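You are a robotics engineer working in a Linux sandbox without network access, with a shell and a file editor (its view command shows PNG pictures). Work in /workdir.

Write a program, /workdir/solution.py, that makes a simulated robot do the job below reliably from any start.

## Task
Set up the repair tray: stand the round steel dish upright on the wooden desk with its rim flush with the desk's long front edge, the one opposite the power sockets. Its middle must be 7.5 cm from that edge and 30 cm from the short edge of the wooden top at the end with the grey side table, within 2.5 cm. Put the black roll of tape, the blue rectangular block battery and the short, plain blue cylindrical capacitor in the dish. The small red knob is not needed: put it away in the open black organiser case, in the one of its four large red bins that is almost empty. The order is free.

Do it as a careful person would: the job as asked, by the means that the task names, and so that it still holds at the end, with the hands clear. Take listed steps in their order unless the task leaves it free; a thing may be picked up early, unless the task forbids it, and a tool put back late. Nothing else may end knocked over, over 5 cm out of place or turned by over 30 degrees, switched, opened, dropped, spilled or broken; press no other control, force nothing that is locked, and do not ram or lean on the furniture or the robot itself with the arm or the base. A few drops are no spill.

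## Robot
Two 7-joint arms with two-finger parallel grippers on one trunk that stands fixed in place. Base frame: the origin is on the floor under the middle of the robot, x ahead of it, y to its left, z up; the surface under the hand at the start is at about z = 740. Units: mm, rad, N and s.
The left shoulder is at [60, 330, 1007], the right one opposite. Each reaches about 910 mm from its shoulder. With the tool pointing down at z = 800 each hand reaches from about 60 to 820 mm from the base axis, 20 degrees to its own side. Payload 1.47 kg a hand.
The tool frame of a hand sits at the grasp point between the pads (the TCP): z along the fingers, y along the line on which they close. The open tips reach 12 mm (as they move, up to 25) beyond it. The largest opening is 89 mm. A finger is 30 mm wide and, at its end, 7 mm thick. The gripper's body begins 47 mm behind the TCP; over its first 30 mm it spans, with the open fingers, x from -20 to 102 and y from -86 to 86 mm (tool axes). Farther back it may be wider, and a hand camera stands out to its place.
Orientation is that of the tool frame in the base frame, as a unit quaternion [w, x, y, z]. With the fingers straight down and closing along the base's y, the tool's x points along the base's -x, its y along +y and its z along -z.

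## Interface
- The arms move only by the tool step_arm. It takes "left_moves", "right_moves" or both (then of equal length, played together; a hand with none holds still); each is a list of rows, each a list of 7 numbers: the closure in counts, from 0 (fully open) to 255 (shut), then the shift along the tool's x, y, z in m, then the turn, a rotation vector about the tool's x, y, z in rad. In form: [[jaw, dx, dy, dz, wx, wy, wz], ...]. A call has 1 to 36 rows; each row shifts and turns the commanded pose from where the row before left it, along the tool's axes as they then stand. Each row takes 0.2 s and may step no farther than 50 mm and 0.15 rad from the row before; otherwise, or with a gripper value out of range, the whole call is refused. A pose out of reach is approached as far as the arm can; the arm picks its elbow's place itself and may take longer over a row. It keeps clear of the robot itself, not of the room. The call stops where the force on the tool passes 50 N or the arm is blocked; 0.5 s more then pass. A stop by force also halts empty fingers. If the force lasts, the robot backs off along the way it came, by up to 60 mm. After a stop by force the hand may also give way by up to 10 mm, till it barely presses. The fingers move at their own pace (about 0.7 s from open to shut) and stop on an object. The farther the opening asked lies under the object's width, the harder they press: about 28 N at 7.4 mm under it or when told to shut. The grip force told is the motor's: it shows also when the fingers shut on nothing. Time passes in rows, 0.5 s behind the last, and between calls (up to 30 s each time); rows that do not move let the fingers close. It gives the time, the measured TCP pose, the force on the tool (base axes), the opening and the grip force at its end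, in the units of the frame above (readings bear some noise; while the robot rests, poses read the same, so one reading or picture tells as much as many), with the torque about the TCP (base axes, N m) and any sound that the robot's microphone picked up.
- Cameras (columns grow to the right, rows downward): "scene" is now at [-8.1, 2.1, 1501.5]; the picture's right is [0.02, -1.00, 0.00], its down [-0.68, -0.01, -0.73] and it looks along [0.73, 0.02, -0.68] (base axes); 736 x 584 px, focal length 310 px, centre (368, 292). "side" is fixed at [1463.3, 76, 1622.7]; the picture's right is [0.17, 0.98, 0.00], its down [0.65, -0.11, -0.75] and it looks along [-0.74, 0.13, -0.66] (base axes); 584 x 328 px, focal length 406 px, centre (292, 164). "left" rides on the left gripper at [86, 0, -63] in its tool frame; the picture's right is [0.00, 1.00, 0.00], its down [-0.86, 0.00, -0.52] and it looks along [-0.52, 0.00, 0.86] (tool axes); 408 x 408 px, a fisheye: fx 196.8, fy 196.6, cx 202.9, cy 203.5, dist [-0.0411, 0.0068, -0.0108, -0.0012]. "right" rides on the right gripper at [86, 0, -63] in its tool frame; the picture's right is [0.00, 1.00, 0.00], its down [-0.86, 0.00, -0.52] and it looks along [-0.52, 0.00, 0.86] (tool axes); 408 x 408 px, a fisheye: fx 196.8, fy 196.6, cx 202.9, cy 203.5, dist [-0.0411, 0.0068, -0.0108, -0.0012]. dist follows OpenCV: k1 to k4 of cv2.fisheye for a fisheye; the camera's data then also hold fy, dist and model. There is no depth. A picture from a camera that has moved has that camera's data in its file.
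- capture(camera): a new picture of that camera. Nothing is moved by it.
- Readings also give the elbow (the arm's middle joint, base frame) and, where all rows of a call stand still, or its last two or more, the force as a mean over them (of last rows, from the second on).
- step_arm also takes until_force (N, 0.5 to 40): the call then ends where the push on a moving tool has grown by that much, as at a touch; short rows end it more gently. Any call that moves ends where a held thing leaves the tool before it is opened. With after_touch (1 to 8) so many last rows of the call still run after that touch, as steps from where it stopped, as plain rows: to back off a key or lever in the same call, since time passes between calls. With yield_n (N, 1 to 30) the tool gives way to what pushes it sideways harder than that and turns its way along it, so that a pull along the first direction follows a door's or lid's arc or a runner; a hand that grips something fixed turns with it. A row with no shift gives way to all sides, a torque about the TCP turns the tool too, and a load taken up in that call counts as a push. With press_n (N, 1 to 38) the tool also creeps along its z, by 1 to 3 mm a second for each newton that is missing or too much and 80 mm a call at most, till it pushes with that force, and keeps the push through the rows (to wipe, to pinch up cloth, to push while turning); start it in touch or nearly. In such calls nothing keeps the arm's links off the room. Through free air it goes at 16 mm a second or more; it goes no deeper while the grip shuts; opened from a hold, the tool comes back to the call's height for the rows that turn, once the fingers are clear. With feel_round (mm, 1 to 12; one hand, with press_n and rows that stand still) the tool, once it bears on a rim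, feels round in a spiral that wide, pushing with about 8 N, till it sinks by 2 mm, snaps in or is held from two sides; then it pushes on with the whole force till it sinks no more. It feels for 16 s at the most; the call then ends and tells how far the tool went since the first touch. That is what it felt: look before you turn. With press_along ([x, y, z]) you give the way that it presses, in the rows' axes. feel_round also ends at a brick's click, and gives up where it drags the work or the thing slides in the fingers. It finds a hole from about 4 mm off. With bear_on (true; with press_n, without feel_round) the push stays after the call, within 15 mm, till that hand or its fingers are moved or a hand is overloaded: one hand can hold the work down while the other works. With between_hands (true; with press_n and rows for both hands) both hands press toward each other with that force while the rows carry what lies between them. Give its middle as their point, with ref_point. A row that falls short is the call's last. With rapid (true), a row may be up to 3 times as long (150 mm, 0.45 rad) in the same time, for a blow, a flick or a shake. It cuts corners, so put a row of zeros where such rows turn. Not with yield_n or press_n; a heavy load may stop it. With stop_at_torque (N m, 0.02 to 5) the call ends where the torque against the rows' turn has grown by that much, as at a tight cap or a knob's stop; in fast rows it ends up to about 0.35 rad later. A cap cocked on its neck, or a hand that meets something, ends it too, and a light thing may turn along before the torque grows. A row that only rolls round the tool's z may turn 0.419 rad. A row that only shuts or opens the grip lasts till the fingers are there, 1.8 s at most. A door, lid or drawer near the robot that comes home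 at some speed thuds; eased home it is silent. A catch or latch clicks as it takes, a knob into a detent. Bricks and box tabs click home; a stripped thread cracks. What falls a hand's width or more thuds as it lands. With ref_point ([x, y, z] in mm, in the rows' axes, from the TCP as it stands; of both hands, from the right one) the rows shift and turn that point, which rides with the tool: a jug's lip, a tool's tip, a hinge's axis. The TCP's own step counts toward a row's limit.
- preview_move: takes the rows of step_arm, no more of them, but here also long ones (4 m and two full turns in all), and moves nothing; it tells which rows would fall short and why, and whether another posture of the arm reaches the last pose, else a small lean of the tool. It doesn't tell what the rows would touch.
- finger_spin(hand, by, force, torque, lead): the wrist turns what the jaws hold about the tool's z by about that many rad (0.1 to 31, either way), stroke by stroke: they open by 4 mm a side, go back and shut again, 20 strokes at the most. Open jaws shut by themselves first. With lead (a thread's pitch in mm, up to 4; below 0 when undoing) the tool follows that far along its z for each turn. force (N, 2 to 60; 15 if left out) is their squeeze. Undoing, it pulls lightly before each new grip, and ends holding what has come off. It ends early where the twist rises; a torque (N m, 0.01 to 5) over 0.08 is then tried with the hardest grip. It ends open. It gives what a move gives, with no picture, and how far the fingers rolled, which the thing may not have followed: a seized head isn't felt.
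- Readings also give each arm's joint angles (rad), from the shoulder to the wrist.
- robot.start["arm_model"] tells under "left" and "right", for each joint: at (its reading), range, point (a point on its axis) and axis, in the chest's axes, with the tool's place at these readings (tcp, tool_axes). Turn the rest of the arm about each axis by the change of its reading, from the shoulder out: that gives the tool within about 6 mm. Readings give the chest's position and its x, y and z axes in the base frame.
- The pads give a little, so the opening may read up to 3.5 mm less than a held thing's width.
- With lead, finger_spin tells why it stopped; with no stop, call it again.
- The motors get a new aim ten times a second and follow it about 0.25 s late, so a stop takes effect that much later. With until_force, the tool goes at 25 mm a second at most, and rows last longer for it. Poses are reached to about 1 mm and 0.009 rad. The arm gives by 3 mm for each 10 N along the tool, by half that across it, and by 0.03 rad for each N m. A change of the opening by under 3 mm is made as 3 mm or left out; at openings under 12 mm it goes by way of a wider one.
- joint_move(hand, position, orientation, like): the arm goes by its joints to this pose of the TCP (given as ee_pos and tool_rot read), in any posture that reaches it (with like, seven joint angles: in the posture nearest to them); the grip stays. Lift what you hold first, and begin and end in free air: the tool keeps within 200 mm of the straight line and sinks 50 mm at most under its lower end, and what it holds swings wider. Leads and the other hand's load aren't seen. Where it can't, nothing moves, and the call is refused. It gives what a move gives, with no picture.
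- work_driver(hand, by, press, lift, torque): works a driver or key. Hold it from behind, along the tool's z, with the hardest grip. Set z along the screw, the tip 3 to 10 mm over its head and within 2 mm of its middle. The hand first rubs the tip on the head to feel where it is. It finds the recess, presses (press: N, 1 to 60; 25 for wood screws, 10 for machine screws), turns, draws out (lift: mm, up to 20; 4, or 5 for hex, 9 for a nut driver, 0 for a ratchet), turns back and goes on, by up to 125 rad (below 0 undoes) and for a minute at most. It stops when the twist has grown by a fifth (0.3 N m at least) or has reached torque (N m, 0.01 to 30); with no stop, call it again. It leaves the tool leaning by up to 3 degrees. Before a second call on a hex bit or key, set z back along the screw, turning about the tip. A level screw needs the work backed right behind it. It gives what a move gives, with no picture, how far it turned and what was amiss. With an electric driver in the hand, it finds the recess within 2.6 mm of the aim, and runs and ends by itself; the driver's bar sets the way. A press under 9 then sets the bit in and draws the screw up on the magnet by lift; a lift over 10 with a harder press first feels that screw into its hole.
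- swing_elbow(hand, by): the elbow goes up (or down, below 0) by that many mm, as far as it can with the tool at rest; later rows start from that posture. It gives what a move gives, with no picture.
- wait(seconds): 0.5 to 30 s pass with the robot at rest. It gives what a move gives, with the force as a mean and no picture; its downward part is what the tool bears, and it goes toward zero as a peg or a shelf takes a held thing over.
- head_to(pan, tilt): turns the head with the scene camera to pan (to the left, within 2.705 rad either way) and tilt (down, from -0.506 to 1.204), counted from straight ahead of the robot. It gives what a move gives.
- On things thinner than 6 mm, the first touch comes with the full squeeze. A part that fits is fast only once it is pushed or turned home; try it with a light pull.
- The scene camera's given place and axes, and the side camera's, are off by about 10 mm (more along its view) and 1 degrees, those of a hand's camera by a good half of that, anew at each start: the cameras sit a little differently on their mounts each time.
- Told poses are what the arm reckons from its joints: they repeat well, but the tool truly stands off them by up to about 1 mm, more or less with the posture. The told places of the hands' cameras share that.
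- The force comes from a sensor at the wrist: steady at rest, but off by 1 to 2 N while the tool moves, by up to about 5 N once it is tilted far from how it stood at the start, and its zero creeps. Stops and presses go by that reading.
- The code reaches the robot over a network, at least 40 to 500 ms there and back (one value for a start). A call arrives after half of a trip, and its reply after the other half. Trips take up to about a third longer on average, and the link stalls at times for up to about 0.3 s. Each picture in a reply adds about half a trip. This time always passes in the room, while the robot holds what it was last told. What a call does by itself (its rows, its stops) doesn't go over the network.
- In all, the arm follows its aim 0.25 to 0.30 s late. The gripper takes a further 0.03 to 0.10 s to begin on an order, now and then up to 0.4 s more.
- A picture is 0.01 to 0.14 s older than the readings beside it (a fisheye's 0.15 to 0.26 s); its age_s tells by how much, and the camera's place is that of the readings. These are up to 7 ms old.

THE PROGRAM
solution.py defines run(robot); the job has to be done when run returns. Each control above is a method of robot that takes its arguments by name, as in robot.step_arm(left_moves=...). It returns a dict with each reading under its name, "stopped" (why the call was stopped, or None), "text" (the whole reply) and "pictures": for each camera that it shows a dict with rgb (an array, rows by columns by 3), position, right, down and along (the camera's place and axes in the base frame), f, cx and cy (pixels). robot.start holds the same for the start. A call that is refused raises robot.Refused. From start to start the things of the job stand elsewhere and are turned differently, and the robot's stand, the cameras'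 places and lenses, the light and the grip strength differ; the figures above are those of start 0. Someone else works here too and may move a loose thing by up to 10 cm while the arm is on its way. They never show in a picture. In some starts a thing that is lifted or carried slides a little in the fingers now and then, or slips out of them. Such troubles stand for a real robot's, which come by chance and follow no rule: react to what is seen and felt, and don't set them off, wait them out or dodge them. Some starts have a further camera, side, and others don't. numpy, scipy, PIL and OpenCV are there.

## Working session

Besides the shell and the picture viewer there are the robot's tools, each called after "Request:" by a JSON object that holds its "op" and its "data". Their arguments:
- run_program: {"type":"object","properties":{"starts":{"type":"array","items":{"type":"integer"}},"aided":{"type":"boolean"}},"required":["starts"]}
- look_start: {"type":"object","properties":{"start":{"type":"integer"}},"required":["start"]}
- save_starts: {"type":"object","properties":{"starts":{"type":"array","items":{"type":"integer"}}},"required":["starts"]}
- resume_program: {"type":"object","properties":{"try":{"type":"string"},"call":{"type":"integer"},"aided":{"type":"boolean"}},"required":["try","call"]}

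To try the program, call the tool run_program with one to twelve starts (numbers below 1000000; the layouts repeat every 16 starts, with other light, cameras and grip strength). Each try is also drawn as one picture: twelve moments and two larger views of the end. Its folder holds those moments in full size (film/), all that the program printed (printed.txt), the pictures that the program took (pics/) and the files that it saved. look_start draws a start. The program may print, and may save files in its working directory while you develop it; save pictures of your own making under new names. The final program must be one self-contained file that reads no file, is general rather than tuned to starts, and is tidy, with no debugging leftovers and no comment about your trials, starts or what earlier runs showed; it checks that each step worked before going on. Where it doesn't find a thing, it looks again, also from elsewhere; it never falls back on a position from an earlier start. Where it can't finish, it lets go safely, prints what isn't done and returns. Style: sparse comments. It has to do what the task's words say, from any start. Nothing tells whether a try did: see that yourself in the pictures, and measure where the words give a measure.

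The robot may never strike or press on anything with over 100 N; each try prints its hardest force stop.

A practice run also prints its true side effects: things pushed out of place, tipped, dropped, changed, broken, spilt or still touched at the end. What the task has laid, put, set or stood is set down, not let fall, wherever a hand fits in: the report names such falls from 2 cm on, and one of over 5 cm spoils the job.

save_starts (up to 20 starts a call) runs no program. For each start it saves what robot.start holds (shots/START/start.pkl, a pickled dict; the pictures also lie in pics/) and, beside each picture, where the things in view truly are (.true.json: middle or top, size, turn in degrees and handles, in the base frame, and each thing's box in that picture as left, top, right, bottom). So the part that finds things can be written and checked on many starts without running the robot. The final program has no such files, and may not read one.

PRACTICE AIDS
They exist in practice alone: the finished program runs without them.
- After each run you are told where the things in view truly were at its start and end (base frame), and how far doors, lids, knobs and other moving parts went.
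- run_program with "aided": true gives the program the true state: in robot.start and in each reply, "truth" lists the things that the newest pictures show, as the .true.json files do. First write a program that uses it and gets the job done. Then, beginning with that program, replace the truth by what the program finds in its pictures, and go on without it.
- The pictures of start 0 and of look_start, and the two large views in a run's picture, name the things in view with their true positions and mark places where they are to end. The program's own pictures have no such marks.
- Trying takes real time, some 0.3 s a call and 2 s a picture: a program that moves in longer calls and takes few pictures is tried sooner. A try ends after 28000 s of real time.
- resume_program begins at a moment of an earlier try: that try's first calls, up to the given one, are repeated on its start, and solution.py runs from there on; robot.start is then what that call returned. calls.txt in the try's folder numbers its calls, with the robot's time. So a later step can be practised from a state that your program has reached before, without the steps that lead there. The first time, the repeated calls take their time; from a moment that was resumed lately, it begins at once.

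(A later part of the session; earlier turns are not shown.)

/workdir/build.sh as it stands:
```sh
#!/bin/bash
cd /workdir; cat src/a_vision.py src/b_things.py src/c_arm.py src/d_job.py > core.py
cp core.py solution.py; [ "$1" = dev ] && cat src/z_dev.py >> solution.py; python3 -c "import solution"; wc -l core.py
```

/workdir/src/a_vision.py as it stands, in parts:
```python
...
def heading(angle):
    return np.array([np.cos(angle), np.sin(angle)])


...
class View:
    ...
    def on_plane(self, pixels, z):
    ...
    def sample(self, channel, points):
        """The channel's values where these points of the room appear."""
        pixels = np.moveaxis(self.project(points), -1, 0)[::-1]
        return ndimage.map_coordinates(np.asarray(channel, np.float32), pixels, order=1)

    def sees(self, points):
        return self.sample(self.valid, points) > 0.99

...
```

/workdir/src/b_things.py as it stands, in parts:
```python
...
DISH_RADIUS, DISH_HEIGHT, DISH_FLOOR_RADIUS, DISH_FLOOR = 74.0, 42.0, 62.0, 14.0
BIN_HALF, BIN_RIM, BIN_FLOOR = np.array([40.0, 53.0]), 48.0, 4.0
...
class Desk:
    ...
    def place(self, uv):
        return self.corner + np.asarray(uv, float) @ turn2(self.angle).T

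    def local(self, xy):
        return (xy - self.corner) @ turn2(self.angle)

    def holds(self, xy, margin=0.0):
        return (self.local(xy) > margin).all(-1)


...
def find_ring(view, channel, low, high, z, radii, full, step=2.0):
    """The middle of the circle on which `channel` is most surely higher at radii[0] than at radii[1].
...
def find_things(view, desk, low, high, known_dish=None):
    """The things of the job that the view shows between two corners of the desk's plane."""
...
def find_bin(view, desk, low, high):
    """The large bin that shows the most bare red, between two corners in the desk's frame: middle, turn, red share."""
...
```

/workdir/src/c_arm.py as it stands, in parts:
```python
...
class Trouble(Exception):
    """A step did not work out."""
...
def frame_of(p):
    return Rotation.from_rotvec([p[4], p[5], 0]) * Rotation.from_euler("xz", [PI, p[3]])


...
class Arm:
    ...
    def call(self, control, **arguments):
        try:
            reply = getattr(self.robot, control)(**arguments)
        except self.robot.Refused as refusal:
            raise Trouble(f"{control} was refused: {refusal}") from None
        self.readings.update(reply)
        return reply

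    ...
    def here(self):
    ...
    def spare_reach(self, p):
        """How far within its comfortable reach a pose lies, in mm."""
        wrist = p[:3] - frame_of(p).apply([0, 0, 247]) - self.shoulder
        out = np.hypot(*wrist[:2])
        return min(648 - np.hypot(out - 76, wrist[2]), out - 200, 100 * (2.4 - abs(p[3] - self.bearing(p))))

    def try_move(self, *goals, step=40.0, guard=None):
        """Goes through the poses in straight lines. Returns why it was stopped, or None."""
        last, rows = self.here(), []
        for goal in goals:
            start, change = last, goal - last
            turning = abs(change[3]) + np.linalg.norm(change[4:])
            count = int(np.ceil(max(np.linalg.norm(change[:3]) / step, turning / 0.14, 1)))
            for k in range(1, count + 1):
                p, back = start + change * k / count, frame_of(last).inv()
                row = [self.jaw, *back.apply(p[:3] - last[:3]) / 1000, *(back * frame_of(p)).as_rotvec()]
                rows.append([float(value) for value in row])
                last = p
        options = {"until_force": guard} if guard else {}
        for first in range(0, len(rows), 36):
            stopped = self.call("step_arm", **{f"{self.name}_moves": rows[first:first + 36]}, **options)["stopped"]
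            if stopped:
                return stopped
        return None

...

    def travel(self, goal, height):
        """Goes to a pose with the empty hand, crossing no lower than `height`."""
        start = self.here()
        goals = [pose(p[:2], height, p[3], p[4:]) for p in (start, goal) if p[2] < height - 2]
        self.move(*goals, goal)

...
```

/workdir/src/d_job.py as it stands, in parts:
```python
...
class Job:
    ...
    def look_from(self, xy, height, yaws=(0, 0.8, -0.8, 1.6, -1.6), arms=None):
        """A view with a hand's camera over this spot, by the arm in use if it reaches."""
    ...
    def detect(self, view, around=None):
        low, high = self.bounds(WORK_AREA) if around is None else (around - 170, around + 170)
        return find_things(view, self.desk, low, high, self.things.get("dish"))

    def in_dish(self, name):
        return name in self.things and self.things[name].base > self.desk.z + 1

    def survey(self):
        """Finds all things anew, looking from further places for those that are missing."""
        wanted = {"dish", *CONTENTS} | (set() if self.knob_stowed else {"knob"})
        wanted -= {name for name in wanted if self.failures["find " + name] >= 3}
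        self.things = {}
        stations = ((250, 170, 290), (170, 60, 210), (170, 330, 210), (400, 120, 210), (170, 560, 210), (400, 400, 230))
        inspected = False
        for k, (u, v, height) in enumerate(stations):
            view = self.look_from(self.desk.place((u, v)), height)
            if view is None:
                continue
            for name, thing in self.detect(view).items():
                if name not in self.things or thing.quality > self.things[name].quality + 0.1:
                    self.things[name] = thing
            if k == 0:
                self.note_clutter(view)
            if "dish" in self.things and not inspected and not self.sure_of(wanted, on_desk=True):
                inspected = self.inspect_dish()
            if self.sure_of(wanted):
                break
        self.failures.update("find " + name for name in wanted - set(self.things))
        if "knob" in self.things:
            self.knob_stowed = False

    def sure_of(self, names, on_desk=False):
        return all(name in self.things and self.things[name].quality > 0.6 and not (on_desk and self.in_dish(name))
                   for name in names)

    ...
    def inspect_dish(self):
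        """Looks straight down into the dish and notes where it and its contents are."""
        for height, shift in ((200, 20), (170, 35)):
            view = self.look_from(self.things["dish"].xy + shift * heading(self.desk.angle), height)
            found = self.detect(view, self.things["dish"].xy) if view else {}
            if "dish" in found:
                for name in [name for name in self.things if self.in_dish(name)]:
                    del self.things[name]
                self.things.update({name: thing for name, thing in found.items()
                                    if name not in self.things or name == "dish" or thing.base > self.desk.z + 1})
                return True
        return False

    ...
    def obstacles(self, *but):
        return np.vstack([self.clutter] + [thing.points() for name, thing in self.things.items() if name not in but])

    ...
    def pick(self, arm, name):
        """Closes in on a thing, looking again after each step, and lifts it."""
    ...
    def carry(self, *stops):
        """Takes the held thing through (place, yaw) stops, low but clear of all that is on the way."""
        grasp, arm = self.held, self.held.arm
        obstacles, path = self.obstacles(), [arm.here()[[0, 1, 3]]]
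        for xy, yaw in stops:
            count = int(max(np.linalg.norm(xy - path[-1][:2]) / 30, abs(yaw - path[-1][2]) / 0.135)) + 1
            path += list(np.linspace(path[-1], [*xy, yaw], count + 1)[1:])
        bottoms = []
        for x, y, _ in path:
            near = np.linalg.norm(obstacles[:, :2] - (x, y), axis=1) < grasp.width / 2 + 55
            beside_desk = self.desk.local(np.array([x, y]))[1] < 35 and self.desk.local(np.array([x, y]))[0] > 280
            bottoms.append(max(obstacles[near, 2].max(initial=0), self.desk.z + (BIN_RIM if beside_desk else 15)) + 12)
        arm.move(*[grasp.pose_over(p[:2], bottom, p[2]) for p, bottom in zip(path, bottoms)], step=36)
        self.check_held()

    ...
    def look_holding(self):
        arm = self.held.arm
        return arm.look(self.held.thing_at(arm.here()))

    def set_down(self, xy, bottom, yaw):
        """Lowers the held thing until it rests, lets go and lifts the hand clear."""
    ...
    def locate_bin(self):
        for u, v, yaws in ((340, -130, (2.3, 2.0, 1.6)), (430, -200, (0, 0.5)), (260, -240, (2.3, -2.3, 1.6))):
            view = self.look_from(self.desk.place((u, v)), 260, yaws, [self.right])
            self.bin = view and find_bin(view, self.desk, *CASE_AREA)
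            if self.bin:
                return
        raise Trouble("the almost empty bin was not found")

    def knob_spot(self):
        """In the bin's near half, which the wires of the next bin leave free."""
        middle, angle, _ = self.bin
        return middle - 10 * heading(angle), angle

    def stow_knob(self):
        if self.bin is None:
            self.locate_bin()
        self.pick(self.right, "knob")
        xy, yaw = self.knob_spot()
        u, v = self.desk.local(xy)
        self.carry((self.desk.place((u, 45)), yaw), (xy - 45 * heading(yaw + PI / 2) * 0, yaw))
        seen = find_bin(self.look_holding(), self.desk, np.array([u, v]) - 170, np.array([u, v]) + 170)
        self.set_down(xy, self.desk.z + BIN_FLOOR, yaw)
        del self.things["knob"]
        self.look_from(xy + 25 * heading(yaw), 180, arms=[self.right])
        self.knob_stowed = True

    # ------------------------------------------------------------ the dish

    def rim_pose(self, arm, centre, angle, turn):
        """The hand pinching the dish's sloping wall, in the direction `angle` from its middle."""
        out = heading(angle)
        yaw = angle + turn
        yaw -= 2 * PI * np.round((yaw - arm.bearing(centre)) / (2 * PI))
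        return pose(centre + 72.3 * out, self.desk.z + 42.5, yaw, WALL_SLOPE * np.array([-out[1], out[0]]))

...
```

```bash
cd /workdir && cat src/b_things.py
```

```text
# ---------------------------------------------------------------- things

DISH_RADIUS, DISH_HEIGHT, DISH_FLOOR_RADIUS, DISH_FLOOR = 74.0, 42.0, 62.0, 14.0
BIN_HALF, BIN_RIM, BIN_FLOOR = np.array([40.0, 53.0]), 48.0, 4.0


def circle(radius, count=24):
    return radius * heading(np.arange(count) * 2 * PI / count).T


def block(length, width, height):
    return np.array([[x * length / 2, y * width / 2, z * height] for x in (-1, 1) for y in (-1, 1) for z in (0, 1)])


def drum(radius, low, high):
    return np.vstack([at_height(circle(radius), low), at_height(circle(radius), high)])


def roller(radius, start, end, axis_height):
    return drum(radius, start, end)[:, ::-1] + [0, 0, axis_height]


@dataclass(frozen=True)
class Shape:
    """One way in which a thing can rest. A grip is (turn from the thing's x axis to the tool's, width)."""
    label: str
    solids: tuple
    half: tuple
    height: float
    grips: tuple
    round: bool = False
    odds: float = 1.0


SHAPES = {
    "dish": [Shape("upright", (np.vstack([drum(62, 12, 13), drum(75, 40, 42)]),), (75, 75), 42, (), True)],
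    "tape": [Shape("flat", (drum(31, 0, 19),), (31, 31), 19, ((0, 62),), True),
             Shape("on edge", (roller(31, -9.5, 9.5, 31),), (9.5, 31), 62, ((PI / 2, 19),))],
    "battery": [Shape("standing", (block(25.5, 16.5, 45.5),), (13, 9), 48, ((0, 17.5), (PI / 2, 26))),
                Shape("flat", (block(45, 25.5, 17),), (26, 13), 17.5, ((0, 26), (PI / 2, 48)), odds=0.92),
                Shape("on edge", (block(45, 16.5, 26),), (26, 9), 26, ((0, 17.5), (PI / 2, 48)), odds=0.92)],
    "capacitor": [Shape("lying", (roller(8, -13, 13, 8),), (24, 8), 16, ((0, 16),)),
                  Shape("standing", (drum(8, 0, 26),), (8, 8), 38, ((0, 16),), True, 0.85)],
    "knob": [Shape("skirt up", (drum(7.5, 0, 14), drum(10, 14, 17)), (10, 10), 17, ((0, 20),), True),
             Shape("skirt down", (drum(7.5, 3, 17), drum(10, 0, 3)), (10, 10), 17, ((0, 15),), True, 0.95),
             Shape("lying", (roller(7.5, -8.5, 5.5, 8.5), roller(10, 5.5, 8.5, 10)), (10, 10), 20, ((0, 20),), odds=0.9)],
}
COLOUR_SHARE = {"battery": 0.2, "capacitor": 0.5, "knob": 0.7}


@dataclass
class Thing:
    name: str
    shape: Shape
    xy: np.ndarray
    yaw: float
    base: float
    quality: float = 1.0
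    score: float = 0.0

    def solids(self):
        return [np.c_[s[:, :2] @ turn2(self.yaw).T + self.xy, s[:, 2] + self.base] for s in self.shape.solids]

    def points(self):
        """Points on its top, as an obstacle."""
        if self.name == "dish":
            rings = ((75, 42), (71, 42), (67, 30), (63, 18))
            return np.vstack([at_height(circle(r, 90) + self.xy, self.base + z) for r, z in rings])
        half = np.array(self.shape.half, float)
        if self.shape.round:
            flat = np.vstack([circle(half[0] * k, 12 + int(1.5 * half[0] * k)) for k in (1, 0.7, 0.35)])
        else:
            flat = np.stack(np.meshgrid(*[np.linspace(-h, h, int(h / 2) + 2) for h in half]), -1).reshape(-1, 2)
        return at_height(flat @ turn2(self.yaw).T + self.xy, self.base + self.shape.height)


@dataclass
class Desk:
    """Its frame starts at the front corner by the side table: u leads away from the front edge, v along it."""
    corner: np.ndarray
    angle: float
    z: float

    def place(self, uv):
        return self.corner + np.asarray(uv, float) @ turn2(self.angle).T

    def local(self, xy):
        return (xy - self.corner) @ turn2(self.angle)

    def holds(self, xy, margin=0.0):
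        return (self.local(xy) > margin).all(-1)


def find_desk(views, z, witnesses):
    """The desk, from the two straight borders of the largest area that so many views show as wood."""
    points = at_height(grid((100, -600), (900, 900), 2), z)
    wood = np.sum([view.sample(view.wood, points) > 0.5 for view in views], 0) >= witnesses
    seen = shrunk(np.sum([view.sees(points) for view in views], 0) >= witnesses, 5)
    labels, count = ndimage.label(opened(wood, 4))
    if count == 0:
        return None
    wood = labels == 1 + np.bincount(labels.ravel())[1:].argmax()
    columns, rows = np.flatnonzero(wood.any(0)), np.flatnonzero(wood.any(1))
    borders = [(wood.argmax(0)[columns], columns), (rows, wood.argmax(1)[rows])]
    borders = [points[cells][seen[cells], :2] - 1 for cells in borders]
    if min(map(len, borders)) < 50:
        return None

    def straight_part(border, direction):
        offsets = np.sort(border @ direction)
        counts = np.searchsorted(offsets, offsets + 4) - np.arange(len(offsets))
        first = counts.argmax()
        return counts[first], offsets[first:first + counts[first]].mean()

    angles = np.radians(np.arange(-30, 30, 0.2))
    lines = np.array([[straight_part(b, heading(a + k * PI / 2)) for k, b in enumerate(borders)] for a in angles])
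    best = ndimage.gaussian_filter1d(lines[..., 0].sum(1), 2).argmax()
    if lines[best, :, 0].min() < 50:
        return None
    return Desk(turn2(angles[best]) @ lines[best, :, 1], angles[best], z)


def find_ring(view, channel, low, high, z, radii, full, step=2.0):
    """The middle of the circle on which `channel` is most surely higher at radii[0] than at radii[1].

    Returns it with the share of the circle that shows this contrast."""
    pad = int(max(radii) / step) + 1
    points = at_height(grid(np.array(low) - pad * step, np.array(high) + pad * step, step), z)
    values, seen = view.sample(channel, points), view.sees(points)
    rows, columns = values.shape[0] - 2 * pad, values.shape[1] - 2 * pad
    votes, counted = np.zeros((2, rows, columns))
    for direction in circle(1 / step, 36):
        a, b = (np.s_[i:i + rows, j:j + columns] for i, j in (np.rint(direction * r).astype(int) + pad for r in radii))
        both = seen[a] & seen[b]
        votes += ramp(values[a] - values[b], 0.2 * full, full) * both
        counted += both
    share = blur(votes / np.maximum(counted, 24), 0.8)
    i, j = np.unravel_index(share.argmax(), share.shape)
    return points[i + pad, j + pad, :2], share[i, j]


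def sharpen_ring(view, channel, xy, z, radii, full):
    rings = np.array([circle(r, 120) for r in radii])

    def contrast(centre):
        points = at_height(rings + centre, z)
        a, b = view.sample(channel, points)
        return -np.mean(np.clip(a - b, 0, 1.5 * full) * seen)

    seen = shrunk(view.sees(at_height(rings + xy, z)), 3).all(0)
    return minimize(contrast, xy, method="Nelder-Mead",
                    options={"initial_simplex": xy + circle(2, 3), "xatol": 0.1, "fatol": 1e-4}).x


def find_dish(view, desk, low, high):
    z, channel = desk.z + DISH_HEIGHT - 1, view.warm - view.pink
    xy, share = find_ring(view, channel, low, high, z, (DISH_RADIUS + 4, DISH_RADIUS - 4), 0.3)
    if share < 0.55 or not desk.holds(xy):
        return None
    xy = sharpen_ring(view, channel, xy, z, (DISH_RADIUS + 2.5, DISH_RADIUS - 2.5), 0.3)
    return Thing("dish", SHAPES["dish"][0], xy, 0.0, desk.z, share)


def find_tape(view, base, low, high):
    """A roll that lies flat, by its pale card core inside the black ring."""
    shape = SHAPES["tape"][0]
    z, channel = base + shape.height, view.light + view.warm
    xy, share = find_ring(view, channel, low, high, z, (18.3, 25), 0.7, step=1.5)
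    xy = sharpen_ring(view, channel, xy, z, (18.3, 22.5), 1.0)
    ring = at_height(circle(25.5, 36) + xy, z)
    black = (view.sample(view.light, ring) < -0.3) & (view.sample(view.warm, ring) < -0.15)
    if share < 0.7 or black.sum() < 0.8 * view.sees(ring).sum():
        return None
    return Thing("tape", shape, xy, 0.0, base, share)


@dataclass
class Cues:
    """Per pixel: support for a thing being there (-1 to 1), its own colour, and what must not border on it."""
    support: np.ndarray
    colour: np.ndarray
    foreign: np.ndarray

    def without(self, mask):
        return Cues(np.where(mask, np.minimum(self.support, -0.2), self.support), self.colour * ~mask,
                    self.foreign * ~mask)


class Outline:
    """Fits the outline of a thing that rests at height `base` to the cues around a seed."""

    HALF, STEP = 75.0, 0.75

    def __init__(self, view, cues, seed, base):
        self.eye, self.base, self.seed, self.origin = view.place, base, seed, seed - self.HALF
        points = at_height(grid(self.origin, seed + self.HALF, self.STEP), base)
        self.seen = view.sees(points)
        self.support = blur(view.sample(cues.support, points) * self.seen, 1.3)
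        self.colour, self.foreign = view.sample(cues.colour, points), view.sample(cues.foreign, points)

    def draw(self, thing):
        mask = np.zeros(self.support.shape, np.uint8)
        for corners in thing.solids():
            spread = (self.eye[2] - self.base) / (self.eye[2] - corners[:, 2:])
            cells = (self.eye[:2] + (corners[:, :2] - self.eye[:2]) * spread - self.origin) / self.STEP
            cv2.fillConvexPoly(mask, cv2.convexHull(np.rint(cells[:, ::-1] * 16).astype(np.int32)), 1, cv2.LINE_8, 4)
        return mask

    def fit(self, name, shape):
        def posed(x):
            return Thing(name, shape, x[:2], x[2] / 15, self.base)

        def cost(x):
            mask = self.draw(posed(x))
            return -cv2.mean(self.support, mask)[0] * cv2.countNonZero(mask)

        feet = [self.seed + (self.eye[:2] - self.seed) * k * shape.height / (self.eye[2] - self.base) for k in (0.5, 1)]
        yaws = [0] if shape.round else np.arange(6) * PI / (3 if name == "knob" else 6)
        results = []
        for yaw in yaws:
            x = min((np.array([*(foot + shift), 15 * yaw]) for foot in feet for shift in [0, *circle(7, 6)]), key=cost)
            simplex = x + np.vstack([np.zeros(3), 3 * np.eye(3)])
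            results.append(minimize(cost, x, method="Nelder-Mead",
                                    options={"initial_simplex": simplex, "xatol": 0.2, "fatol": 2.0, "maxfev": 100}))
        thing = posed(min(results, key=lambda result: result.fun).x)
        mask = self.draw(thing)
        inside = (mask > 0) & self.seen
        around = (cv2.dilate(mask, disc(9)) > cv2.dilate(mask, disc(3))) & self.seen
        if inside.sum() <= 0.75 * mask.sum() or not around.any():
            thing.quality = 0.0
            return thing
        coloured = min(1.0, self.colour[inside].mean() / COLOUR_SHARE[name])
        thing.quality = coloured * ramp(self.support[inside], -0.5, 0.3).mean() - self.foreign[around].mean()
        thing.score = thing.quality ** 3 * inside.sum() * shape.odds
        return thing


def seeds_of(view, colour, desk, low, high, radius, longest):
    """Where compact blobs of a colour, at least 2 * radius wide, appear on the desk's plane."""
    blobs = view.sample(colour * view.valid, at_height(grid(low, high), desk.z)) > 0.5
    blobs = opened(cv2.morphologyEx(blobs.astype(np.uint8), cv2.MORPH_CLOSE, disc(2)), radius)
    count, _, stats, middles = cv2.connectedComponentsWithStats(blobs.astype(np.uint8))
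    seeds = [low + middles[k][::-1] for k in range(1, count) if np.hypot(*stats[k, 2:4]) < longest]
    return [seed for seed in seeds if desk.holds(seed, -70)]


def find_solid(view, name, cues, seeds, desk, dish):
    """The best fit of a thing to any of the seeds, resting on the desk or in the dish."""
    found = []
    for seed in seeds:
        bases = [desk.z]
        if dish is not None and np.linalg.norm(seed - dish.xy) < 2 * DISH_RADIUS:
            bases.append(desk.z + DISH_FLOOR)
        for base in bases:
            start = seed + (view.place[:2] - seed) * (base - desk.z) / (view.place[2] - desk.z)
            outline = Outline(view, cues, start, base)
            for shape in SHAPES[name]:
                thing = outline.fit(name, shape)
                inside = dish is not None and np.linalg.norm(thing.xy - dish.xy) < DISH_RADIUS - 5
                if inside == (base > desk.z) and desk.holds(thing.xy, -5) and thing.quality > 0.5:
                    found.append(thing)
    return max(found, key=lambda thing: thing.score, default=None)


def blue_cues(view, bare):
    """The battery's sides look dull, not blue; on bare wood that counts for it as well."""
    hue = (1 - view.green) * ramp(view.pink, 0.9, 0.7)
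    blue = np.where(bare, ramp(-view.warm, 0.5, 0.75), ramp(-view.warm, 0.65, 0.85)) * hue
    tint = np.maximum(ramp(-view.warm, 0.2, 0.45), ramp(-view.warm, 0.03, 0.2) * ramp(view.light, -0.3, -0.6))
    dull = cv2.morphologyEx(np.float32(tint * hue * (1 - view.red)), cv2.MORPH_CLOSE, disc(2))
    support = blue + (1 - blue) * (dull * np.where(bare, 1.7, 0.95 * ramp(view.light, -0.1, -0.6)) - 1)
    foreign = np.where(bare, (1 - view.wood) * (1 - view.red) + view.green, blue)
    return {"battery": Cues(support, blue, foreign),
            "capacitor": Cues(support, ramp(-view.warm, 0.8, 1.05) * hue, foreign)}


def find_things(view, desk, low, high, known_dish=None):
    """The things of the job that the view shows between two corners of the desk's plane."""
    found = {"dish": find_dish(view, desk, low, high)}
    dish = found["dish"] or known_dish
    tape = find_tape(view, desk.z, low, high)
    if dish is not None and (tape is None or np.linalg.norm(tape.xy - dish.xy) < DISH_RADIUS):
        tape = find_tape(view, desk.z + DISH_FLOOR, dish.xy - 50, dish.xy + 50)
    found["tape"] = tape

    pixels = np.moveaxis(np.indices(view.valid.shape)[::-1], 0, -1)
    covered = view.outline([solid for thing in (dish, tape) if thing for solid in thing.solids()])
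    bare = desk.holds(view.on_plane(pixels, desk.z), 3) & shrunk(~covered, 2)
    cues = blue_cues(view, bare)
    readings = []
    for order in (("battery", "capacitor"), ("capacitor", "battery")):
        things = []
        for name in order:
            taken = ~shrunk(~view.outline([solid for thing in things for solid in thing.solids()]), 2)
            left = cues[name].without(taken)
            thing = find_solid(view, name, left, seeds_of(view, left.colour, desk, low, high, 3, 130), desk, dish)
            things += [thing] if thing else []
        readings.append(things)
    found.update({thing.name: thing for thing in max(readings, key=lambda things: sum(t.score for t in things))})

    red = Cues(2 * view.red - 1, view.red, np.where(bare, 1 - view.wood, view.red) + view.green)
    found["knob"] = find_solid(view, "knob", red, seeds_of(view, view.red, desk, low, high, 5, 70), desk, dish)
    return {name: thing for name, thing in found.items() if thing}


def find_bin(view, desk, low, high):
    """The large bin that shows the most bare red, between two corners in the desk's frame: middle, turn, red share."""
    best = None
    for angle in np.radians([-8, -4, 0, 4, 8]):
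        middle = (np.array(low) + high) / 2
        places = desk.place(middle + (grid(low, high) - middle) @ turn2(angle).T)
        points = at_height(places, desk.z + BIN_RIM)
        red = view.sample(view.red * ramp(view.warm, 0.1, 0.4) * view.valid, points)
        shine = view.sample(np.log(view.rgb[..., 0] + 6.0), points)
        ridge = np.clip(blur(shine, 1) - blur(shine, 3.5), -0.15, 0.15) / 0.15
        size = (2 * BIN_HALF).astype(int) + 1
        inner, frame = np.zeros((2, *size), np.float32)
        inner[3:-3, 3:-3] = 1
        cv2.rectangle(frame, (1, 1), (size[1] - 2, size[0] - 2), 1)
        share, rim = (cv2.filter2D(m, -1, k / k.sum(), borderType=cv2.BORDER_CONSTANT)
                      for m, k in ((red, inner), (ridge * red, frame)))
        score = share + 0.3 * rim
        cell = np.unravel_index(score.argmax(), score.shape)
        if best is None or score[cell] > best[0]:
            best = score[cell], places[cell], desk.angle + angle, share[cell]
    return best[1:] if best[3] > 0.75 else None
```

```bash
cd /workdir && python - <<'EOF'
import re
def sub(path, old, new, count=1):
    t=open(path).read()
    assert t.count(old)>=1, (path, old)
    open(path,'w').write(t.replace(old,new,count))

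# ---- arm: a call that falls short is never continued by a short cut
t=open('src/c_arm.py').read()
a=t.index('    def try_move'); b=t.index('    def travel')
t=t[:a]+'''    def is_at(self, goal, distance, angle):
        miss = self.here() - goal
        return np.linalg.norm(miss[:3]) < distance and np.linalg.norm(miss[3:]) < angle

    def try_move(self, *goals, step=40.0, guard=None):
        """Goes through the poses in straight lines. Returns why it ended early, or None."""
        path = [self.here()]
        for goal in goals:
            change = goal - path[-1]
            turning = abs(change[3]) + np.linalg.norm(change[4:])
            count = int(np.ceil(max(np.linalg.norm(change[:3]) / step, turning / 0.14, 1)))
            path += list(np.linspace(path[-1], goal, count + 1)[1:])
        options = {"until_force": guard} if guard else {}
        for first in range(0, len(path) - 1, 36):
            part, rows = path[first:first + 37], []
            for a, b in zip(part, part[1:]):
                back = frame_of(a).inv()
                rows.append([self.jaw, *(back.apply(b[:3] - a[:3]) / 1000).tolist(), *(back * frame_of(b)).as_rotvec().tolist()])
            stopped = self.call("step_arm", **{f"{self.name}_moves": rows}, **options)["stopped"]
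            if stopped or not self.is_at(part[-1], 10, 0.1):
                return stopped or "out of reach"
        return None

    def move(self, *goals, step=40.0, guard=None):
        stopped = self.try_move(*goals, step=step, guard=guard)
        if not stopped and not self.is_at(goals[-1], 3, 0.04):
            stopped = self.try_move(goals[-1], step=step, guard=guard)
        if stopped:
            raise Trouble(f"{self.name} arm: {stopped}")

'''+t[b:]
open('src/c_arm.py','w').write(t)
sub('src/c_arm.py','return min(648 - np.hypot','return min(643 - np.hypot')

t=open('src/d_job.py').read()
a=t.index('    def stow_knob'); b=t.index('    # ------------------------------------------------------------ the dish')
t=t[:a]+'''    def stow_knob(self):
        self.locate_bin()
        self.pick(self.right, "knob")
        xy, yaw = self.knob_spot()
        self.carry((self.desk.place((self.desk.local(xy)[0] - 45, 20)), yaw), (xy, yaw))
        for _ in range(3):
            middle = self.desk.local(self.bin[0])
            self.bin = find_bin(self.look_holding(), self.desk, middle - 170, middle + 170)
            if self.bin is None:
                raise Trouble("the bin is not where it was")
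            planned, (xy, yaw) = xy, self.knob_spot()
            if np.linalg.norm(xy - planned) < 12:
                self.set_down(xy, self.desk.z + BIN_FLOOR, yaw)
                self.knob_stowed = True
                self.look_from(xy + 25 * heading(yaw), 180, arms=[self.right])
                return
            self.carry((xy, yaw))
        raise Trouble("the bin gives no steady sighting")

'''+t[b:]
open('src/d_job.py','w').write(t)
sub('src/d_job.py','''            beside_desk = self.desk.local(np.array([x, y]))[1] < 35 and self.desk.local(np.array([x, y]))[0] > 280
            bottoms.append(max(obstacles[near, 2].max(initial=0), self.desk.z + (BIN_RIM if beside_desk else 15)) + 12)
''','''            u, v = self.desk.local(np.array([x, y]))
            least = BIN_RIM + 3 if u > 290 or v < 0 else 15
            bottoms.append(max(obstacles[near, 2].max(initial=0), self.desk.z + least) + 12)
''')
sub('src/d_job.py','''        if "knob" in self.things:
            self.knob_stowed = False
''','')
sub('src/d_job.py','''        return find_things(view, self.desk, low, high, self.things.get("dish"))
''','''        found = find_things(view, self.desk, low, high, self.things.get("dish"))
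        return {name: thing for name, thing in found.items() if not (name == "knob" and self.knob_stowed)}
''')
# bin: judge the visible part
sub('src/b_things.py','''        share, rim = (cv2.filter2D(m, -1, k / k.sum(), borderType=cv2.BORDER_CONSTANT)
                      for m, k in ((red, inner), (ridge * red, frame)))
''','''        share, seen, rim = (cv2.filter2D(m, -1, k / k.sum(), borderType=cv2.BORDER_CONSTANT)
                            for m, k in ((red, inner), (view.sample(view.valid, points), inner), (ridge * red, frame)))
        share /= np.maximum(seen, 0.7)
''')
# dish: only the rim in front of the desk counts
sub('src/b_things.py','def find_ring(view, channel, low, high, z, radii, full, step=2.0):','def find_ring(view, channel, usable, low, high, z, radii, full, step=2.0):')
sub('src/b_things.py','values, seen = view.sample(channel, points), view.sees(points)','values, seen = view.sample(channel, points), view.sample(usable, points) > 0.99')
sub('src/b_things.py','find_ring(view, channel, low, high, z, (DISH_RADIUS + 4, DISH_RADIUS - 4), 0.3)','find_ring(view, channel, view.valid & desk.pixels(view), low, high, z,\n                          (DISH_RADIUS + 4, DISH_RADIUS - 4), 0.3)')
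sub('src/b_things.py','find_ring(view, channel, low, high, z, (18.3, 25)','find_ring(view, channel, view.valid, low, high, z, (18.3, 25)')
sub('src/b_things.py','''        return (self.local(xy) > margin).all(-1)
''','''        return (self.local(xy) > margin).all(-1)

    def pixels(self, view):
        """Where the view looks at the top or at something in front of it."""
        return self.holds(view.on_plane(np.moveaxis(np.indices(view.valid.shape)[::-1], 0, -1), self.z), 3)
''')
sub('src/b_things.py','''    pixels = np.moveaxis(np.indices(view.valid.shape)[::-1], 0, -1)
    covered''','''    covered''')
sub('src/b_things.py','bare = desk.holds(view.on_plane(pixels, desk.z), 3) & shrunk','bare = desk.pixels(view) & shrunk')
sub('src/d_job.py','''                for name in [name for name in self.things if self.in_dish(name)]:
                    del self.things[name]
                self.things.update({name: thing for name, thing in found.items()
                                    if name not in self.things or name == "dish" or thing.base > self.desk.z + 1})
                return True
''','''                self.things["dish"] = found["dish"]
                self.keep_best(found)
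                return True
''')
sub('src/d_job.py','''            for name, thing in self.detect(view).items():
                if name not in self.things or thing.quality > self.things[name].quality + 0.1:
                    self.things[name] = thing
''','''            self.keep_best(self.detect(view))
''')
sub('src/d_job.py','''    def sure_of(''','''    def keep_best(self, found):
        for name, thing in found.items():
            if name not in self.things or thing.quality > self.things[name].quality:
                self.things[name] = thing

    def sure_of(''')
EOF
./build.sh dev; python -c "import solution"; cat build.sh
```

```text
1231 core.py
#!/bin/bash
cd /workdir; cat src/a_vision.py src/b_things.py src/c_arm.py src/d_job.py > core.py
cp core.py solution.py; [ "$1" = dev ] && cat src/z_dev.py >> solution.py; python3 -c "import solution"; wc -l core.py
```

Request:
{"op": "run_program", "data": {"starts": [0,1,2], "aided": true}}

```text
start 0: the program ran to its end; ended at 251 s after 144 calls; force stops 0; side effects: none; picture: runs/007_start0/film.png
truly, at the start (base frame, mm): steel parts dish middle [510.0, 350.0, 761.0], turned -90.0 degrees; electronics desk top [600.0, 620.0, 740.0], turned -90.0 degrees; insulating tape middle [547.0, 228.0, 749.0], turned -83.0 degrees; parts dish top [510.0, 350.0, 754.0], turned -90.0 degrees; block battery middle [411.0, 137.0, 764.0], turned -174.0 degrees; large capacitor middle [538.0, 77.0, 748.0], turned -98.0 degrees; spare knob middle [652.0, 64.0, 748.0], turned 22.0 degrees; front corner bin top [740.0, -261.0, 744.0], turned -90.0 degrees; push switch bin middle [720.0, -127.0, 765.0], turned -90.0 degrees; front case latch middle [767.0, -93.0, 765.0], turned to 178.0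 degrees (shut 0.0, open 178.0); red test lead middle [640.0, 156.0, 746.0]; brass potentiometer bin middle [760.0, -127.0, 765.0], turned -90.0 degrees; new carbon filter middle [765.0, 18.0, 745.0], turned -90.0 degrees; display bin middle [760.0, -181.0, 765.0], turned -90.0 degrees; stepper driver board middle [800.0, -120.0, 764.0], turned -89.0 degrees; driver board bin middle [800.0, -127.0, 765.0], turned -90.0 degrees
truly, at the end (base frame, mm): steel parts dish middle [426.0, 252.0, 761.0], turned -90.0 degrees; electronics desk top [600.0, 620.0, 740.0], turned -90.0 degrees; insulating tape middle [443.0, 237.0, 763.0], turned -86.0 degrees; parts dish top [426.0, 252.0, 754.0], turned -90.0 degrees; block battery middle [391.0, 233.0, 778.0], turned 89.0 degrees; large capacitor middle [410.0, 286.0, 762.0], turned -52.0 degrees; spare knob middle [730.0, -259.0, 753.0], turned -47.0 degrees; front corner bin top [740.0, -261.0, 744.0], turned -90.0 degrees; green rechargeable cell middle [646.0, 450.0, 748.0], turned -90.0 degrees; soldering iron middle [656.0, 686.0, 780.0], turned -90.0 degrees; orange rechargeable cell middle [661.0, 450.0, 748.0], turned -90.0 degrees; iron stand middle [655.0, 672.0, 763.0], turned -90.0 degrees; cell tray middle [670.0, 450.0, 744.0], turned -90.0 degrees; blue rechargeable cell middle [676.0, 450.0, 748.0], turned -90.0 degrees; purple rechargeable cell middle [691.0, 450.0, 748.0], turned -90.0 degrees; red probe middle [628.0, 335.0, 745.0], turned -90.0 degrees
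truly, parts that move: front case latch turns from 0 (shut) to 178 (open) degrees: 178 at the start, 178 to 178 on the way, 178 at the end; meter dial turns from 0 (shut) to 270 (open) degrees: 0 at the start, 0 to 0 on the way, 0 at the end; switch plunger slides from 0 (shut) to 2 (open) mm: -0 at the start, -0 to -0 on the way, -0 at the end
Done; the dish is 2 mm from its place.

start 1: the program ran to its end; ended at 327 s after 203 calls; force stops 0; side effects: none; picture: runs/007_start1/film.png
truly, at the start (base frame, mm): steel parts dish middle [510.0, 350.0, 761.0], turned -90.0 degrees; electronics desk top [600.0, 620.0, 740.0], turned -90.0 degrees; insulating tape middle [481.0, 208.0, 749.0], turned 168.0 degrees; parts dish top [510.0, 350.0, 754.0], turned -90.0 degrees; block battery middle [547.0, 38.0, 764.0], turned 134.0 degrees; large capacitor middle [427.0, 93.0, 748.0], turned -36.0 degrees; spare knob middle [392.0, 18.0, 748.0], turned 68.0 degrees; red probe middle [628.0, 335.0, 745.0], turned -90.0 degrees; black probe middle [670.0, 335.0, 745.0], turned -90.0 degrees; green rechargeable cell middle [646.0, 450.0, 748.0], turned -90.0 degrees; orange rechargeable cell middle [661.0, 450.0, 748.0], turned -90.0 degrees; blue rechargeable cell middle [676.0, 450.0, 748.0], turned -90.0 degrees; cell tray middle [670.0, 450.0, 744.0], turned -90.0 degrees; red test lead middle [640.0, 156.0, 746.0]; push switch bin middle [720.0, -127.0, 765.0], turned -90.0 degrees; purple rechargeable cell middle [691.0, 450.0, 748.0], turned -90.0 degrees
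truly, at the end (base frame, mm): steel parts dish middle [423.0, 248.0, 761.0], turned -89.0 degrees; electronics desk top [600.0, 620.0, 740.0], turned -90.0 degrees; insulating tape middle [410.0, 261.0, 763.0], turned 171.0 degrees; parts dish top [423.0, 248.0, 754.0], turned -89.0 degrees; block battery middle [458.0, 240.0, 778.0], turned 152.0 degrees; large capacitor middle [550.0, 232.0, 748.0], turned -12.0 degrees; spare knob middle [730.0, -261.0, 753.0], turned 21.0 degrees; green rechargeable cell middle [646.0, 450.0, 748.0], turned -90.0 degrees; soldering iron middle [656.0, 686.0, 780.0], turned -90.0 degrees; orange rechargeable cell middle [661.0, 450.0, 748.0], turned -90.0 degrees; iron stand middle [655.0, 672.0, 763.0], turned -90.0 degrees; cell tray middle [670.0, 450.0, 744.0], turned -90.0 degrees; blue rechargeable cell middle [676.0, 450.0, 748.0], turned -90.0 degrees; purple rechargeable cell middle [691.0, 450.0, 748.0], turned -90.0 degrees; red probe middle [628.0, 335.0, 745.0], turned -90.0 degrees; blinker kit board middle [720.0, 515.0, 746.0], turned -90.0 degrees
truly, parts that move: meter dial turns from 0 (shut) to 270 (open) degrees: 0 at the start, 0 to 0 on the way, 0 at the end; front case latch turns from 0 (shut) to 178 (open) degrees: 178 at the start, 178 to 178 on the way, 178 at the end; switch plunger slides from 0 (shut) to 2 (open) mm: -0 at the start, -0 to -0 on the way, -0 at the end
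Trouble: the dish is not where it was
Trouble: there is no room to grip the capacitor
Trouble: there is no room to grip the capacitor
Trouble: there is no room to grip the capacitor
Trouble: there is no room to grip the capacitor
Trouble: there is no room to grip the capacitor
Not done: capacitor

start 2: the program ran to its end; ended at 247 s after 146 calls; force stops 0; side effects: none; picture: runs/007_start2/film.png
truly, at the start (base frame, mm): steel parts dish middle [410.0, 350.0, 761.0], turned -90.0 degrees; electronics desk top [500.0, 620.0, 740.0], turned -90.0 degrees; insulating tape middle [364.0, 90.0, 749.0], turned -12.0 degrees; parts dish top [410.0, 350.0, 754.0], turned -90.0 degrees; block battery middle [442.0, 108.0, 764.0], turned 65.0 degrees; large capacitor middle [485.0, 130.0, 748.0], turned -159.0 degrees; spare knob middle [288.0, 36.0, 748.0], turned -135.0 degrees; front corner bin top [640.0, -261.0, 744.0], turned -90.0 degrees; green rechargeable cell middle [546.0, 450.0, 748.0], turned -90.0 degrees; orange rechargeable cell middle [561.0, 450.0, 748.0], turned -90.0 degrees; blue rechargeable cell middle [576.0, 450.0, 748.0], turned -90.0 degrees; cell tray middle [570.0, 450.0, 744.0], turned -90.0 degrees; purple rechargeable cell middle [591.0, 450.0, 748.0], turned -90.0 degrees; blinker kit board middle [620.0, 515.0, 746.0], turned -90.0 degrees; red probe middle [528.0, 335.0, 745.0], turned -90.0 degrees; black probe middle [570.0, 335.0, 745.0], turned -90.0 degrees
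truly, at the end (base frame, mm): steel parts dish middle [327.0, 254.0, 761.0], turned -90.0 degrees; electronics desk top [500.0, 620.0, 740.0], turned -90.0 degrees; insulating tape middle [308.0, 267.0, 763.0], turned -4.0 degrees; parts dish top [327.0, 254.0, 754.0], turned -90.0 degrees; block battery middle [365.0, 254.0, 778.0], turned 76.0 degrees; large capacitor middle [335.0, 215.0, 762.0], turned 129.0 degrees; spare knob middle [632.0, -259.0, 753.0], turned -169.0 degrees; front corner bin top [640.0, -261.0, 744.0], turned -90.0 degrees; green rechargeable cell middle [546.0, 450.0, 748.0], turned -90.0 degrees; soldering iron middle [556.0, 686.0, 780.0], turned -90.0 degrees; orange rechargeable cell middle [561.0, 450.0, 748.0], turned -90.0 degrees; blue rechargeable cell middle [576.0, 450.0, 748.0], turned -90.0 degrees; iron stand middle [555.0, 672.0, 763.0], turned -90.0 degrees; cell tray middle [570.0, 450.0, 744.0], turned -90.0 degrees; purple rechargeable cell middle [591.0, 450.0, 748.0], turned -90.0 degrees; blinker kit board middle [620.0, 515.0, 746.0], turned -90.0 degrees
truly, parts that move: meter dial turns from 0 (shut) to 270 (open) degrees: 0 at the start, 0 to 0 on the way, 0 at the end; switch plunger slides from 0 (shut) to 2 (open) mm: -0 at the start, -0 to -0 on the way, -0 at the end; kitchen scale tare button slides from 0 (shut) to 2 (open) mm: -0 at the start, -0 to -0 on the way, -0 at the end
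Trouble: the fingers missed the knob (opening 0.0 mm)
Done; the dish is 3 mm from its place.
```

```bash
cd /workdir; sed -n 19,400p runs/007_start1/log.txt | grep -v '^  #.* pic$' | cut -c1-200 | sed -n 1,135p
```

```text
  #23 46.2s r 478,171,878 y0.01 o88.9 F[-0.3, -0.5, -0.1] 
  #26 51.2s r 472,125,877 y1.57 o88.9 F[-0.1, -0.1, 0.0] 
  calibrate (array([-5. , -1.1,  6.5]), array([-0.29, -0.16,  0.45]))
  find_desk (array([348.1, -49.6]), np.float64(-0.0), np.float64(740.3))
> survey []
  #29 56.9s r 512,121,968 y0.00 o88.9 F[0.1, -0.2, -0.2] 
  find_things dish@510,349,740 q0.93 e0.8 | tape@480,209,740 q0.92 e1.1 | capa@422,88,740 q0.91 e1.4/0deg | knob@390,18,740 q0.88 e1.6
  #32 63.8s r 348,-548,1001 y-0.05 o88.9 F[0.0, -0.1, -0.2] 
  #33 65.4s r 350,-550,1000 y-0.05 o88.9 F[-0.4, -0.2, 0.2] 
  #34 68.3s l 442,351,877 y0.00 o88.5 F[0.2, -0.1, 0.0] 
  find_things dish@509,350,740 q0.86 e1.0
  #37 72.1s l 431,10,886 y-0.00 o88.5 F[0.1, -0.5, 0.1] 
  find_things tape@480,207,740 q0.95 e1.3 | batt@546,38,740 q0.90 e0.7/1deg | capa@422,87,740 q0.98 e1.5/3deg | knob@390,18,740 q0.93 e1.8
> stow_knob []
  #40 78.4s l 350,548,1000 y0.05 o88.5 F[0.4, -0.1, 0.1] 
  #41 82.4s r 745,-245,937 y2.30 o88.9 F[-0.1, -0.9, 0.4] 
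  find_bin (array([ 739.1, -259.6]), -0.0, 0.96)
  #44 87.5s r 389,17,814 y0.81 o88.9 F[-0.1, -0.2, 0.0] 
  find_things capa@422,88,740 q0.98 e1.2/1deg | knob@391,18,740 q0.96 e0.9
  #47 90.5s r 392,18,813 y0.81 o47.6 F[-0.3, -0.3, 0.0] 
  #48 92.9s r 391,18,770 y0.81 o47.6 F[0.1, -0.3, 0.1] 
  #49 94.5s r 391,18,770 y0.81 o19.6 F[0.0, -0.2, 0.1] 
  pick right knob w20 o48 room32.3
  #50 99.6s r 728,-260,831 y0.00 o19.6 F[-0.3, 0.1, 0.0]  [knob 729,-260,809 t0]
  find_bin (array([ 739.1, -260.6]), -0.0, 0.93)
  #53 101.7s r 730,-261,831 y-0.00 o19.6 F[-0.2, -0.3, -0.2] 
  #54 105.3s r 730,-261,775 y-0.00 o19.6 F[-0.8, -0.3, 1.7]  [knob 730,-261,753 t0]
  #55 106.8s r 729,-261,774 y-0.00 o28.3 F[-0.2, -0.3, 0.3] 
  #56 108.4s r 729,-261,854 y-0.00 o28.3 F[-0.3, -0.1, -0.3] 
  #57 109.6s r 668,-261,858 y0.00 o88.9 F[0.0, -0.3, 0.1] 
> survey []
  #60 113.8s r 510,121,966 y0.00 o88.9 F[-0.4, 0.0, 0.0] 
  find_things dish@510,349,740 q0.90 e1.2 | tape@480,209,740 q0.90 e1.1 | capa@422,88,740 q0.92 e1.9/-0deg
  #63 120.8s r 351,-550,1000 y-0.05 o88.9 F[-0.2, -0.3, 0.3] 
  #64 123.6s l 444,351,876 y0.01 o88.5 F[0.1, -0.1, -0.2] 
  find_things dish@509,349,740 q0.86 e1.1
  #67 127.3s l 430,10,888 y0.00 o88.5 F[0.3, 0.0, -0.2] 
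  find_things tape@480,207,740 q0.94 e1.6 | batt@546,38,740 q0.91 e1.0/1deg | capa@422,88,740 q0.98 e1.5/3deg
> put_in_dish ['tape']
  #70 132.4s l 480,206,818 y-0.98 o88.5 F[0.2, -0.2, -0.1] 
  find_things tape@480,208,740 q0.97 e1.1 | capa@421,88,740 q0.96 e2.2/-2deg
  #73 135.1s l 481,208,819 y-0.99 o88.9 F[0.4, 0.0, -0.1] 
  #74 138.2s l 480,209,762 y-0.99 o88.5 F[0.4, 0.0, 0.2] 
  #75 139.8s l 480,209,762 y-0.99 o59.8 F[0.4, -0.1, 0.2] 
  pick left tape w62 o88.8 room17.7
  plan_in_dish ('-13,17', np.float64(-0.96))
  #76 142.4s l 496,366,818 y-0.97 o59.8 F[0.1, -0.2, -0.4]  [tape 497,365,805 t0]
  see_dish ('0,-1', 'dish@509,349,740 q0.94 e1.5')
  #79 144.5s l 496,366,818 y-0.96 o59.8 F[0.3, -0.2, -0.4] 
  #80 147.3s l 498,365,776 y-0.97 o59.8 F[0.2, 0.0, -0.2]  [tape 499,364,764 t0]
  #81 148.8s l 496,365,777 y-0.97 o69.3 F[0.3, -0.2, 0.0] 
  #82 150.2s l 497,365,855 y-0.97 o69.3 F[0.1, -0.2, 0.3] 
> survey []
  #83 152.3s l 514,120,967 y0.01 o88.9 F[0.1, 0.2, 0.3] 
  find_things dish@510,348,740 q0.90 e1.6 | tape@497,364,754 q0.73 e0.7 | batt@546,39,740 q0.72 e1.4/3deg | capa@421,88,740 q0.90 e2.3/2deg
  #86 156.4s l 444,349,876 y0.00 o88.9 F[0.1, -0.2, 0.2] 
  find_things dish@509,350,740 q0.85 e0.9 | tape@497,363,754 q0.87 e1.5
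> move_dish []
  #89 159.8s l 466,273,835 y-0.52 o29.7 F[0.1, -0.2, 0.1] 
  see_dish ('-0,-1', 'dish@509,349,740 q0.95 e1.5')
  #92 161.8s l 468,276,821 y-0.53 o29.7 F[0.1, 0.0, 0.2] 
  #93 164.1s l 472,286,783 y-0.52 o29.7 F[0.3, -0.2, 0.0] 
  #94 165.7s l 473,287,784 y-0.52 o5.6 F[1.9, 1.4, 1.9]  [tape 496,362,764 t0]
  #95 166.7s l 472,286,794 y-0.53 o5.6 F[0.2, 0.0, -3.1]  [dish 507,346,766 t5] [tape 495,360,768 t5]
  #98 170.3s l 387,188,797 y-0.52 o5.6 F[-0.1, -0.2, -3.2]  [dish 423,250,771 t4] [tape 410,263,773 t4]
  #101 173.5s l 387,186,786 y-0.52 o5.6 F[0.0, -0.4, -0.9] stopped in row 5 (left hand): the force on the tool changed by as much as was asked; the c [dish 423,248,762 t1] [tape 410,262,764 t1]
  #102 175.1s l 387,188,785 y-0.53 o25.9 F[0.2, -0.2, 0.3] 
  #103 176.6s l 379,174,836 y-0.52 o25.9 F[0.0, -0.1, -0.1] 
> survey []
  #104 178.8s l 512,121,967 y0.00 o88.9 F[0.1, 0.2, 0.4] 
  find_things dish@423,247,740 q0.88 e0.7 | tape@411,261,754 q0.91 e0.6 | batt@545,39,740 q0.74 e1.8/5deg | capa@421,88,740 q0.91 e2.3/-1deg
  #107 182.5s l 356,248,877 y0.00 o88.9 F[0.1, 0.0, -0.1] 
  find_things dish@422,248,740 q0.77 e1.3 | tape@409,261,754 q0.89 e1.4 | capa@421,88,740 q0.90 e2.4/6deg
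> put_in_dish ['capacitor']
  #110 186.7s l 421,88,812 y0.92 o88.9 F[-0.2, -0.1, 0.2] 
  find_things batt@545,38,740 q0.90 e1.9/-9deg | capa@422,88,740 q0.93 e1.6/0deg
  #113 189.6s l 422,87,812 y0.94 o43.8 F[0.1, -0.2, 0.2] 
  #114 192.1s l 422,88,768 y0.95 o43.8 F[0.1, -0.3, 0.2] 
  #115 193.7s l 422,88,768 y0.95 o16.1 F[0.1, -0.2, 0.3] 
  pick left capacitor w16 o44 room18.5
  plan_in_dish ('38,0', np.float64(1.37))
  #116 196.2s l 460,249,822 y1.37 o16.1 F[-0.1, -0.4, 0.0]  [capacitor 461,255,802 t0]
! see_dish the dish is not where it was
! put_in_dish the dish is not where it was
> let_go []
  #119 199.2s l 548,225,822 y1.37 o16.1 F[0.2, -0.4, 0.2]  [capacitor 549,232,802 t1]
  #120 200.0s l 549,225,822 y1.37 o16.1 F[0.1, -0.4, 0.2] 
  #121 203.5s l 548,226,769 y1.37 o16.1 F[0.3, -0.5, 0.4]  [capacitor 550,232,749 t1]
  #122 204.9s l 548,225,769 y1.37 o24.8 F[0.1, -0.2, 0.2] 
  #123 206.6s l 548,226,854 y1.37 o24.8 F[0.0, -0.4, -0.1] 
  #124 207.4s l 549,226,856 y1.37 o24.8 F[0.0, -0.3, 0.3] 
> survey []
  #125 210.1s l 512,120,967 y0.00 o88.5 F[0.3, -0.2, 0.1] 
  find_things dish@423,248,740 q0.90 e0.5 | tape@411,261,754 q0.92 e0.8 | capa@547,227,740 q0.93 e1.9/1deg | knob(lying)@626,343,740 q0.51 e612.6/69deg
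  #128 213.8s l 356,249,878 y-0.01 o88.5 F[0.2, -0.3, 0.2] 
  find_things dish@421,248,740 q0.78 e1.6 | tape@409,261,754 q0.88 e1.5 | capa@547,226,740 q0.99 e2.2/1deg
  #131 217.7s l 433,11,887 y0.00 o88.5 F[0.2, -0.2, 0.1] 
  find_things dish@422,246,740 q0.84 e2.7 | tape@410,260,754 q0.83 e0.9 | batt@546,38,740 q0.91 e1.1/-0deg | capa@548,228,740 q0.67 e1.6/1deg
> put_in_dish ['battery']
  #134 222.2s l 546,38,826 y-0.81 o88.5 F[0.3, -0.2, 0.4] 
  find_things batt@546,37,740 q0.96 e1.1/-0deg
  #137 225.4s l 547,37,825 y-0.81 o45.5 F[0.3, -0.1, 0.3] 
  #138 227.7s l 546,37,786 y-0.80 o45.5 F[0.5, -0.3, 0.4] 
  #139 229.3s l 546,37,786 y-0.80 o17.5 F[0.6, -0.3, 0.5] 
  pick left battery w17.5 o45.5 room11.0
  plan_in_dish ('37,-8', np.float64(-0.49))
  #140 232.3s l 459,239,839 y-0.49 o17.5 F[0.2, -0.1, 0.0]  [battery 459,238,817 t0]
  see_dish ('-0,2', 'dish@421,248,740 q0.69 e1.8')
  #143 234.3s l 459,240,840 y-0.49 o17.5 F[0.2, -0.5, -0.1]  [battery 459,240,818 t1]
  #144 236.9s l 458,240,801 y-0.49 o17.5 F[0.4, -0.2, 0.0]  [battery 459,240,779 t0]
  #145 238.4s l 458,240,801 y-0.49 o26.2 F[0.2, -0.2, 0.4] 
  #146 239.6s l 458,240,855 y-0.49 o26.2 F[0.5, -0.2, 0.3] 
> survey []
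  #147 241.2s l 512,120,968 y0.00 o88.5 F[0.4, -0.1, 0.7] 
  find_things dish@423,248,740 q0.91 e0.4 | tape@410,261,754 q0.93 e0.4 | batt@456,239,754 q0.88 e2.9/83deg | capa@548,227,740 q0.90 e1.8/0deg
  #150 245.3s l 356,248,877 y0.00 o88.5 F[0.3, -0.1, 0.5] 
  find_things dish@422,248,740 q0.81 e1.4 | tape@409,261,754 q0.88 e1.4 | batt@457,240,754 q0.86 e1.4/1deg | capa@547,226,740 q0.99 e2.1/-0deg
> put_in_dish ['capacitor']
  #153 250.1s l 547,226,839 y1.36 o88.5 F[0.5, -0.4, 0.5] 
  find_things dish@423,248,740 q0.57 e0.6 | tape@409,261,754 q0.93 e0.7 | batt@457,243,754 q0.87 e2.6/-42deg | capa@547,225,740 q0.89 e1.5/-1deg
! pick there is no room to grip the capacitor
! put_in_dish there is no room to grip the capacitor
> let_go []
  #156 253.5s l 546,226,855 y1.36 o88.5 F[0.4, -0.3, 0.5] 
> survey []
  #157 256.2s l 513,119,968 y-0.00 o88.5 F[0.6, -0.2, 0.6] 
  find_things dish@423,248,740 q0.89 e0.4 | tape@410,261,754 q0.93 e0.3 | batt@455,238,754 q0.88 e3.0/81deg | capa@547,228,740 q0.93 e2.0/1deg
  #160 260.4s l 356,247,878 y0.00 o88.5 F[0.1, -0.1, 0.3] 
  find_things dish@422,248,740 q0.81 e1.4 | tape@409,261,754 q0.88 e1.4 | batt@456,240,754 q0.86 e1.5/0deg | capa@547,226,740 q0.99 e2.2/-0deg
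> put_in_dish ['capacitor']
  #163 265.7s l 547,226,839 y1.35 o88.5 F[0.6, -0.1, 0.3] 
  find_things dish@422,248,740 q0.57 e0.9 | tape@409,261,754 q0.94 e0.7 | batt@457,242,754 q0.86 e1.9/-9deg | capa@547,226,740 q0.88 e1.4/0deg
! pick there is no room to grip the capacitor
! put_in_dish there is no room to grip the capacitor
> let_go []
```

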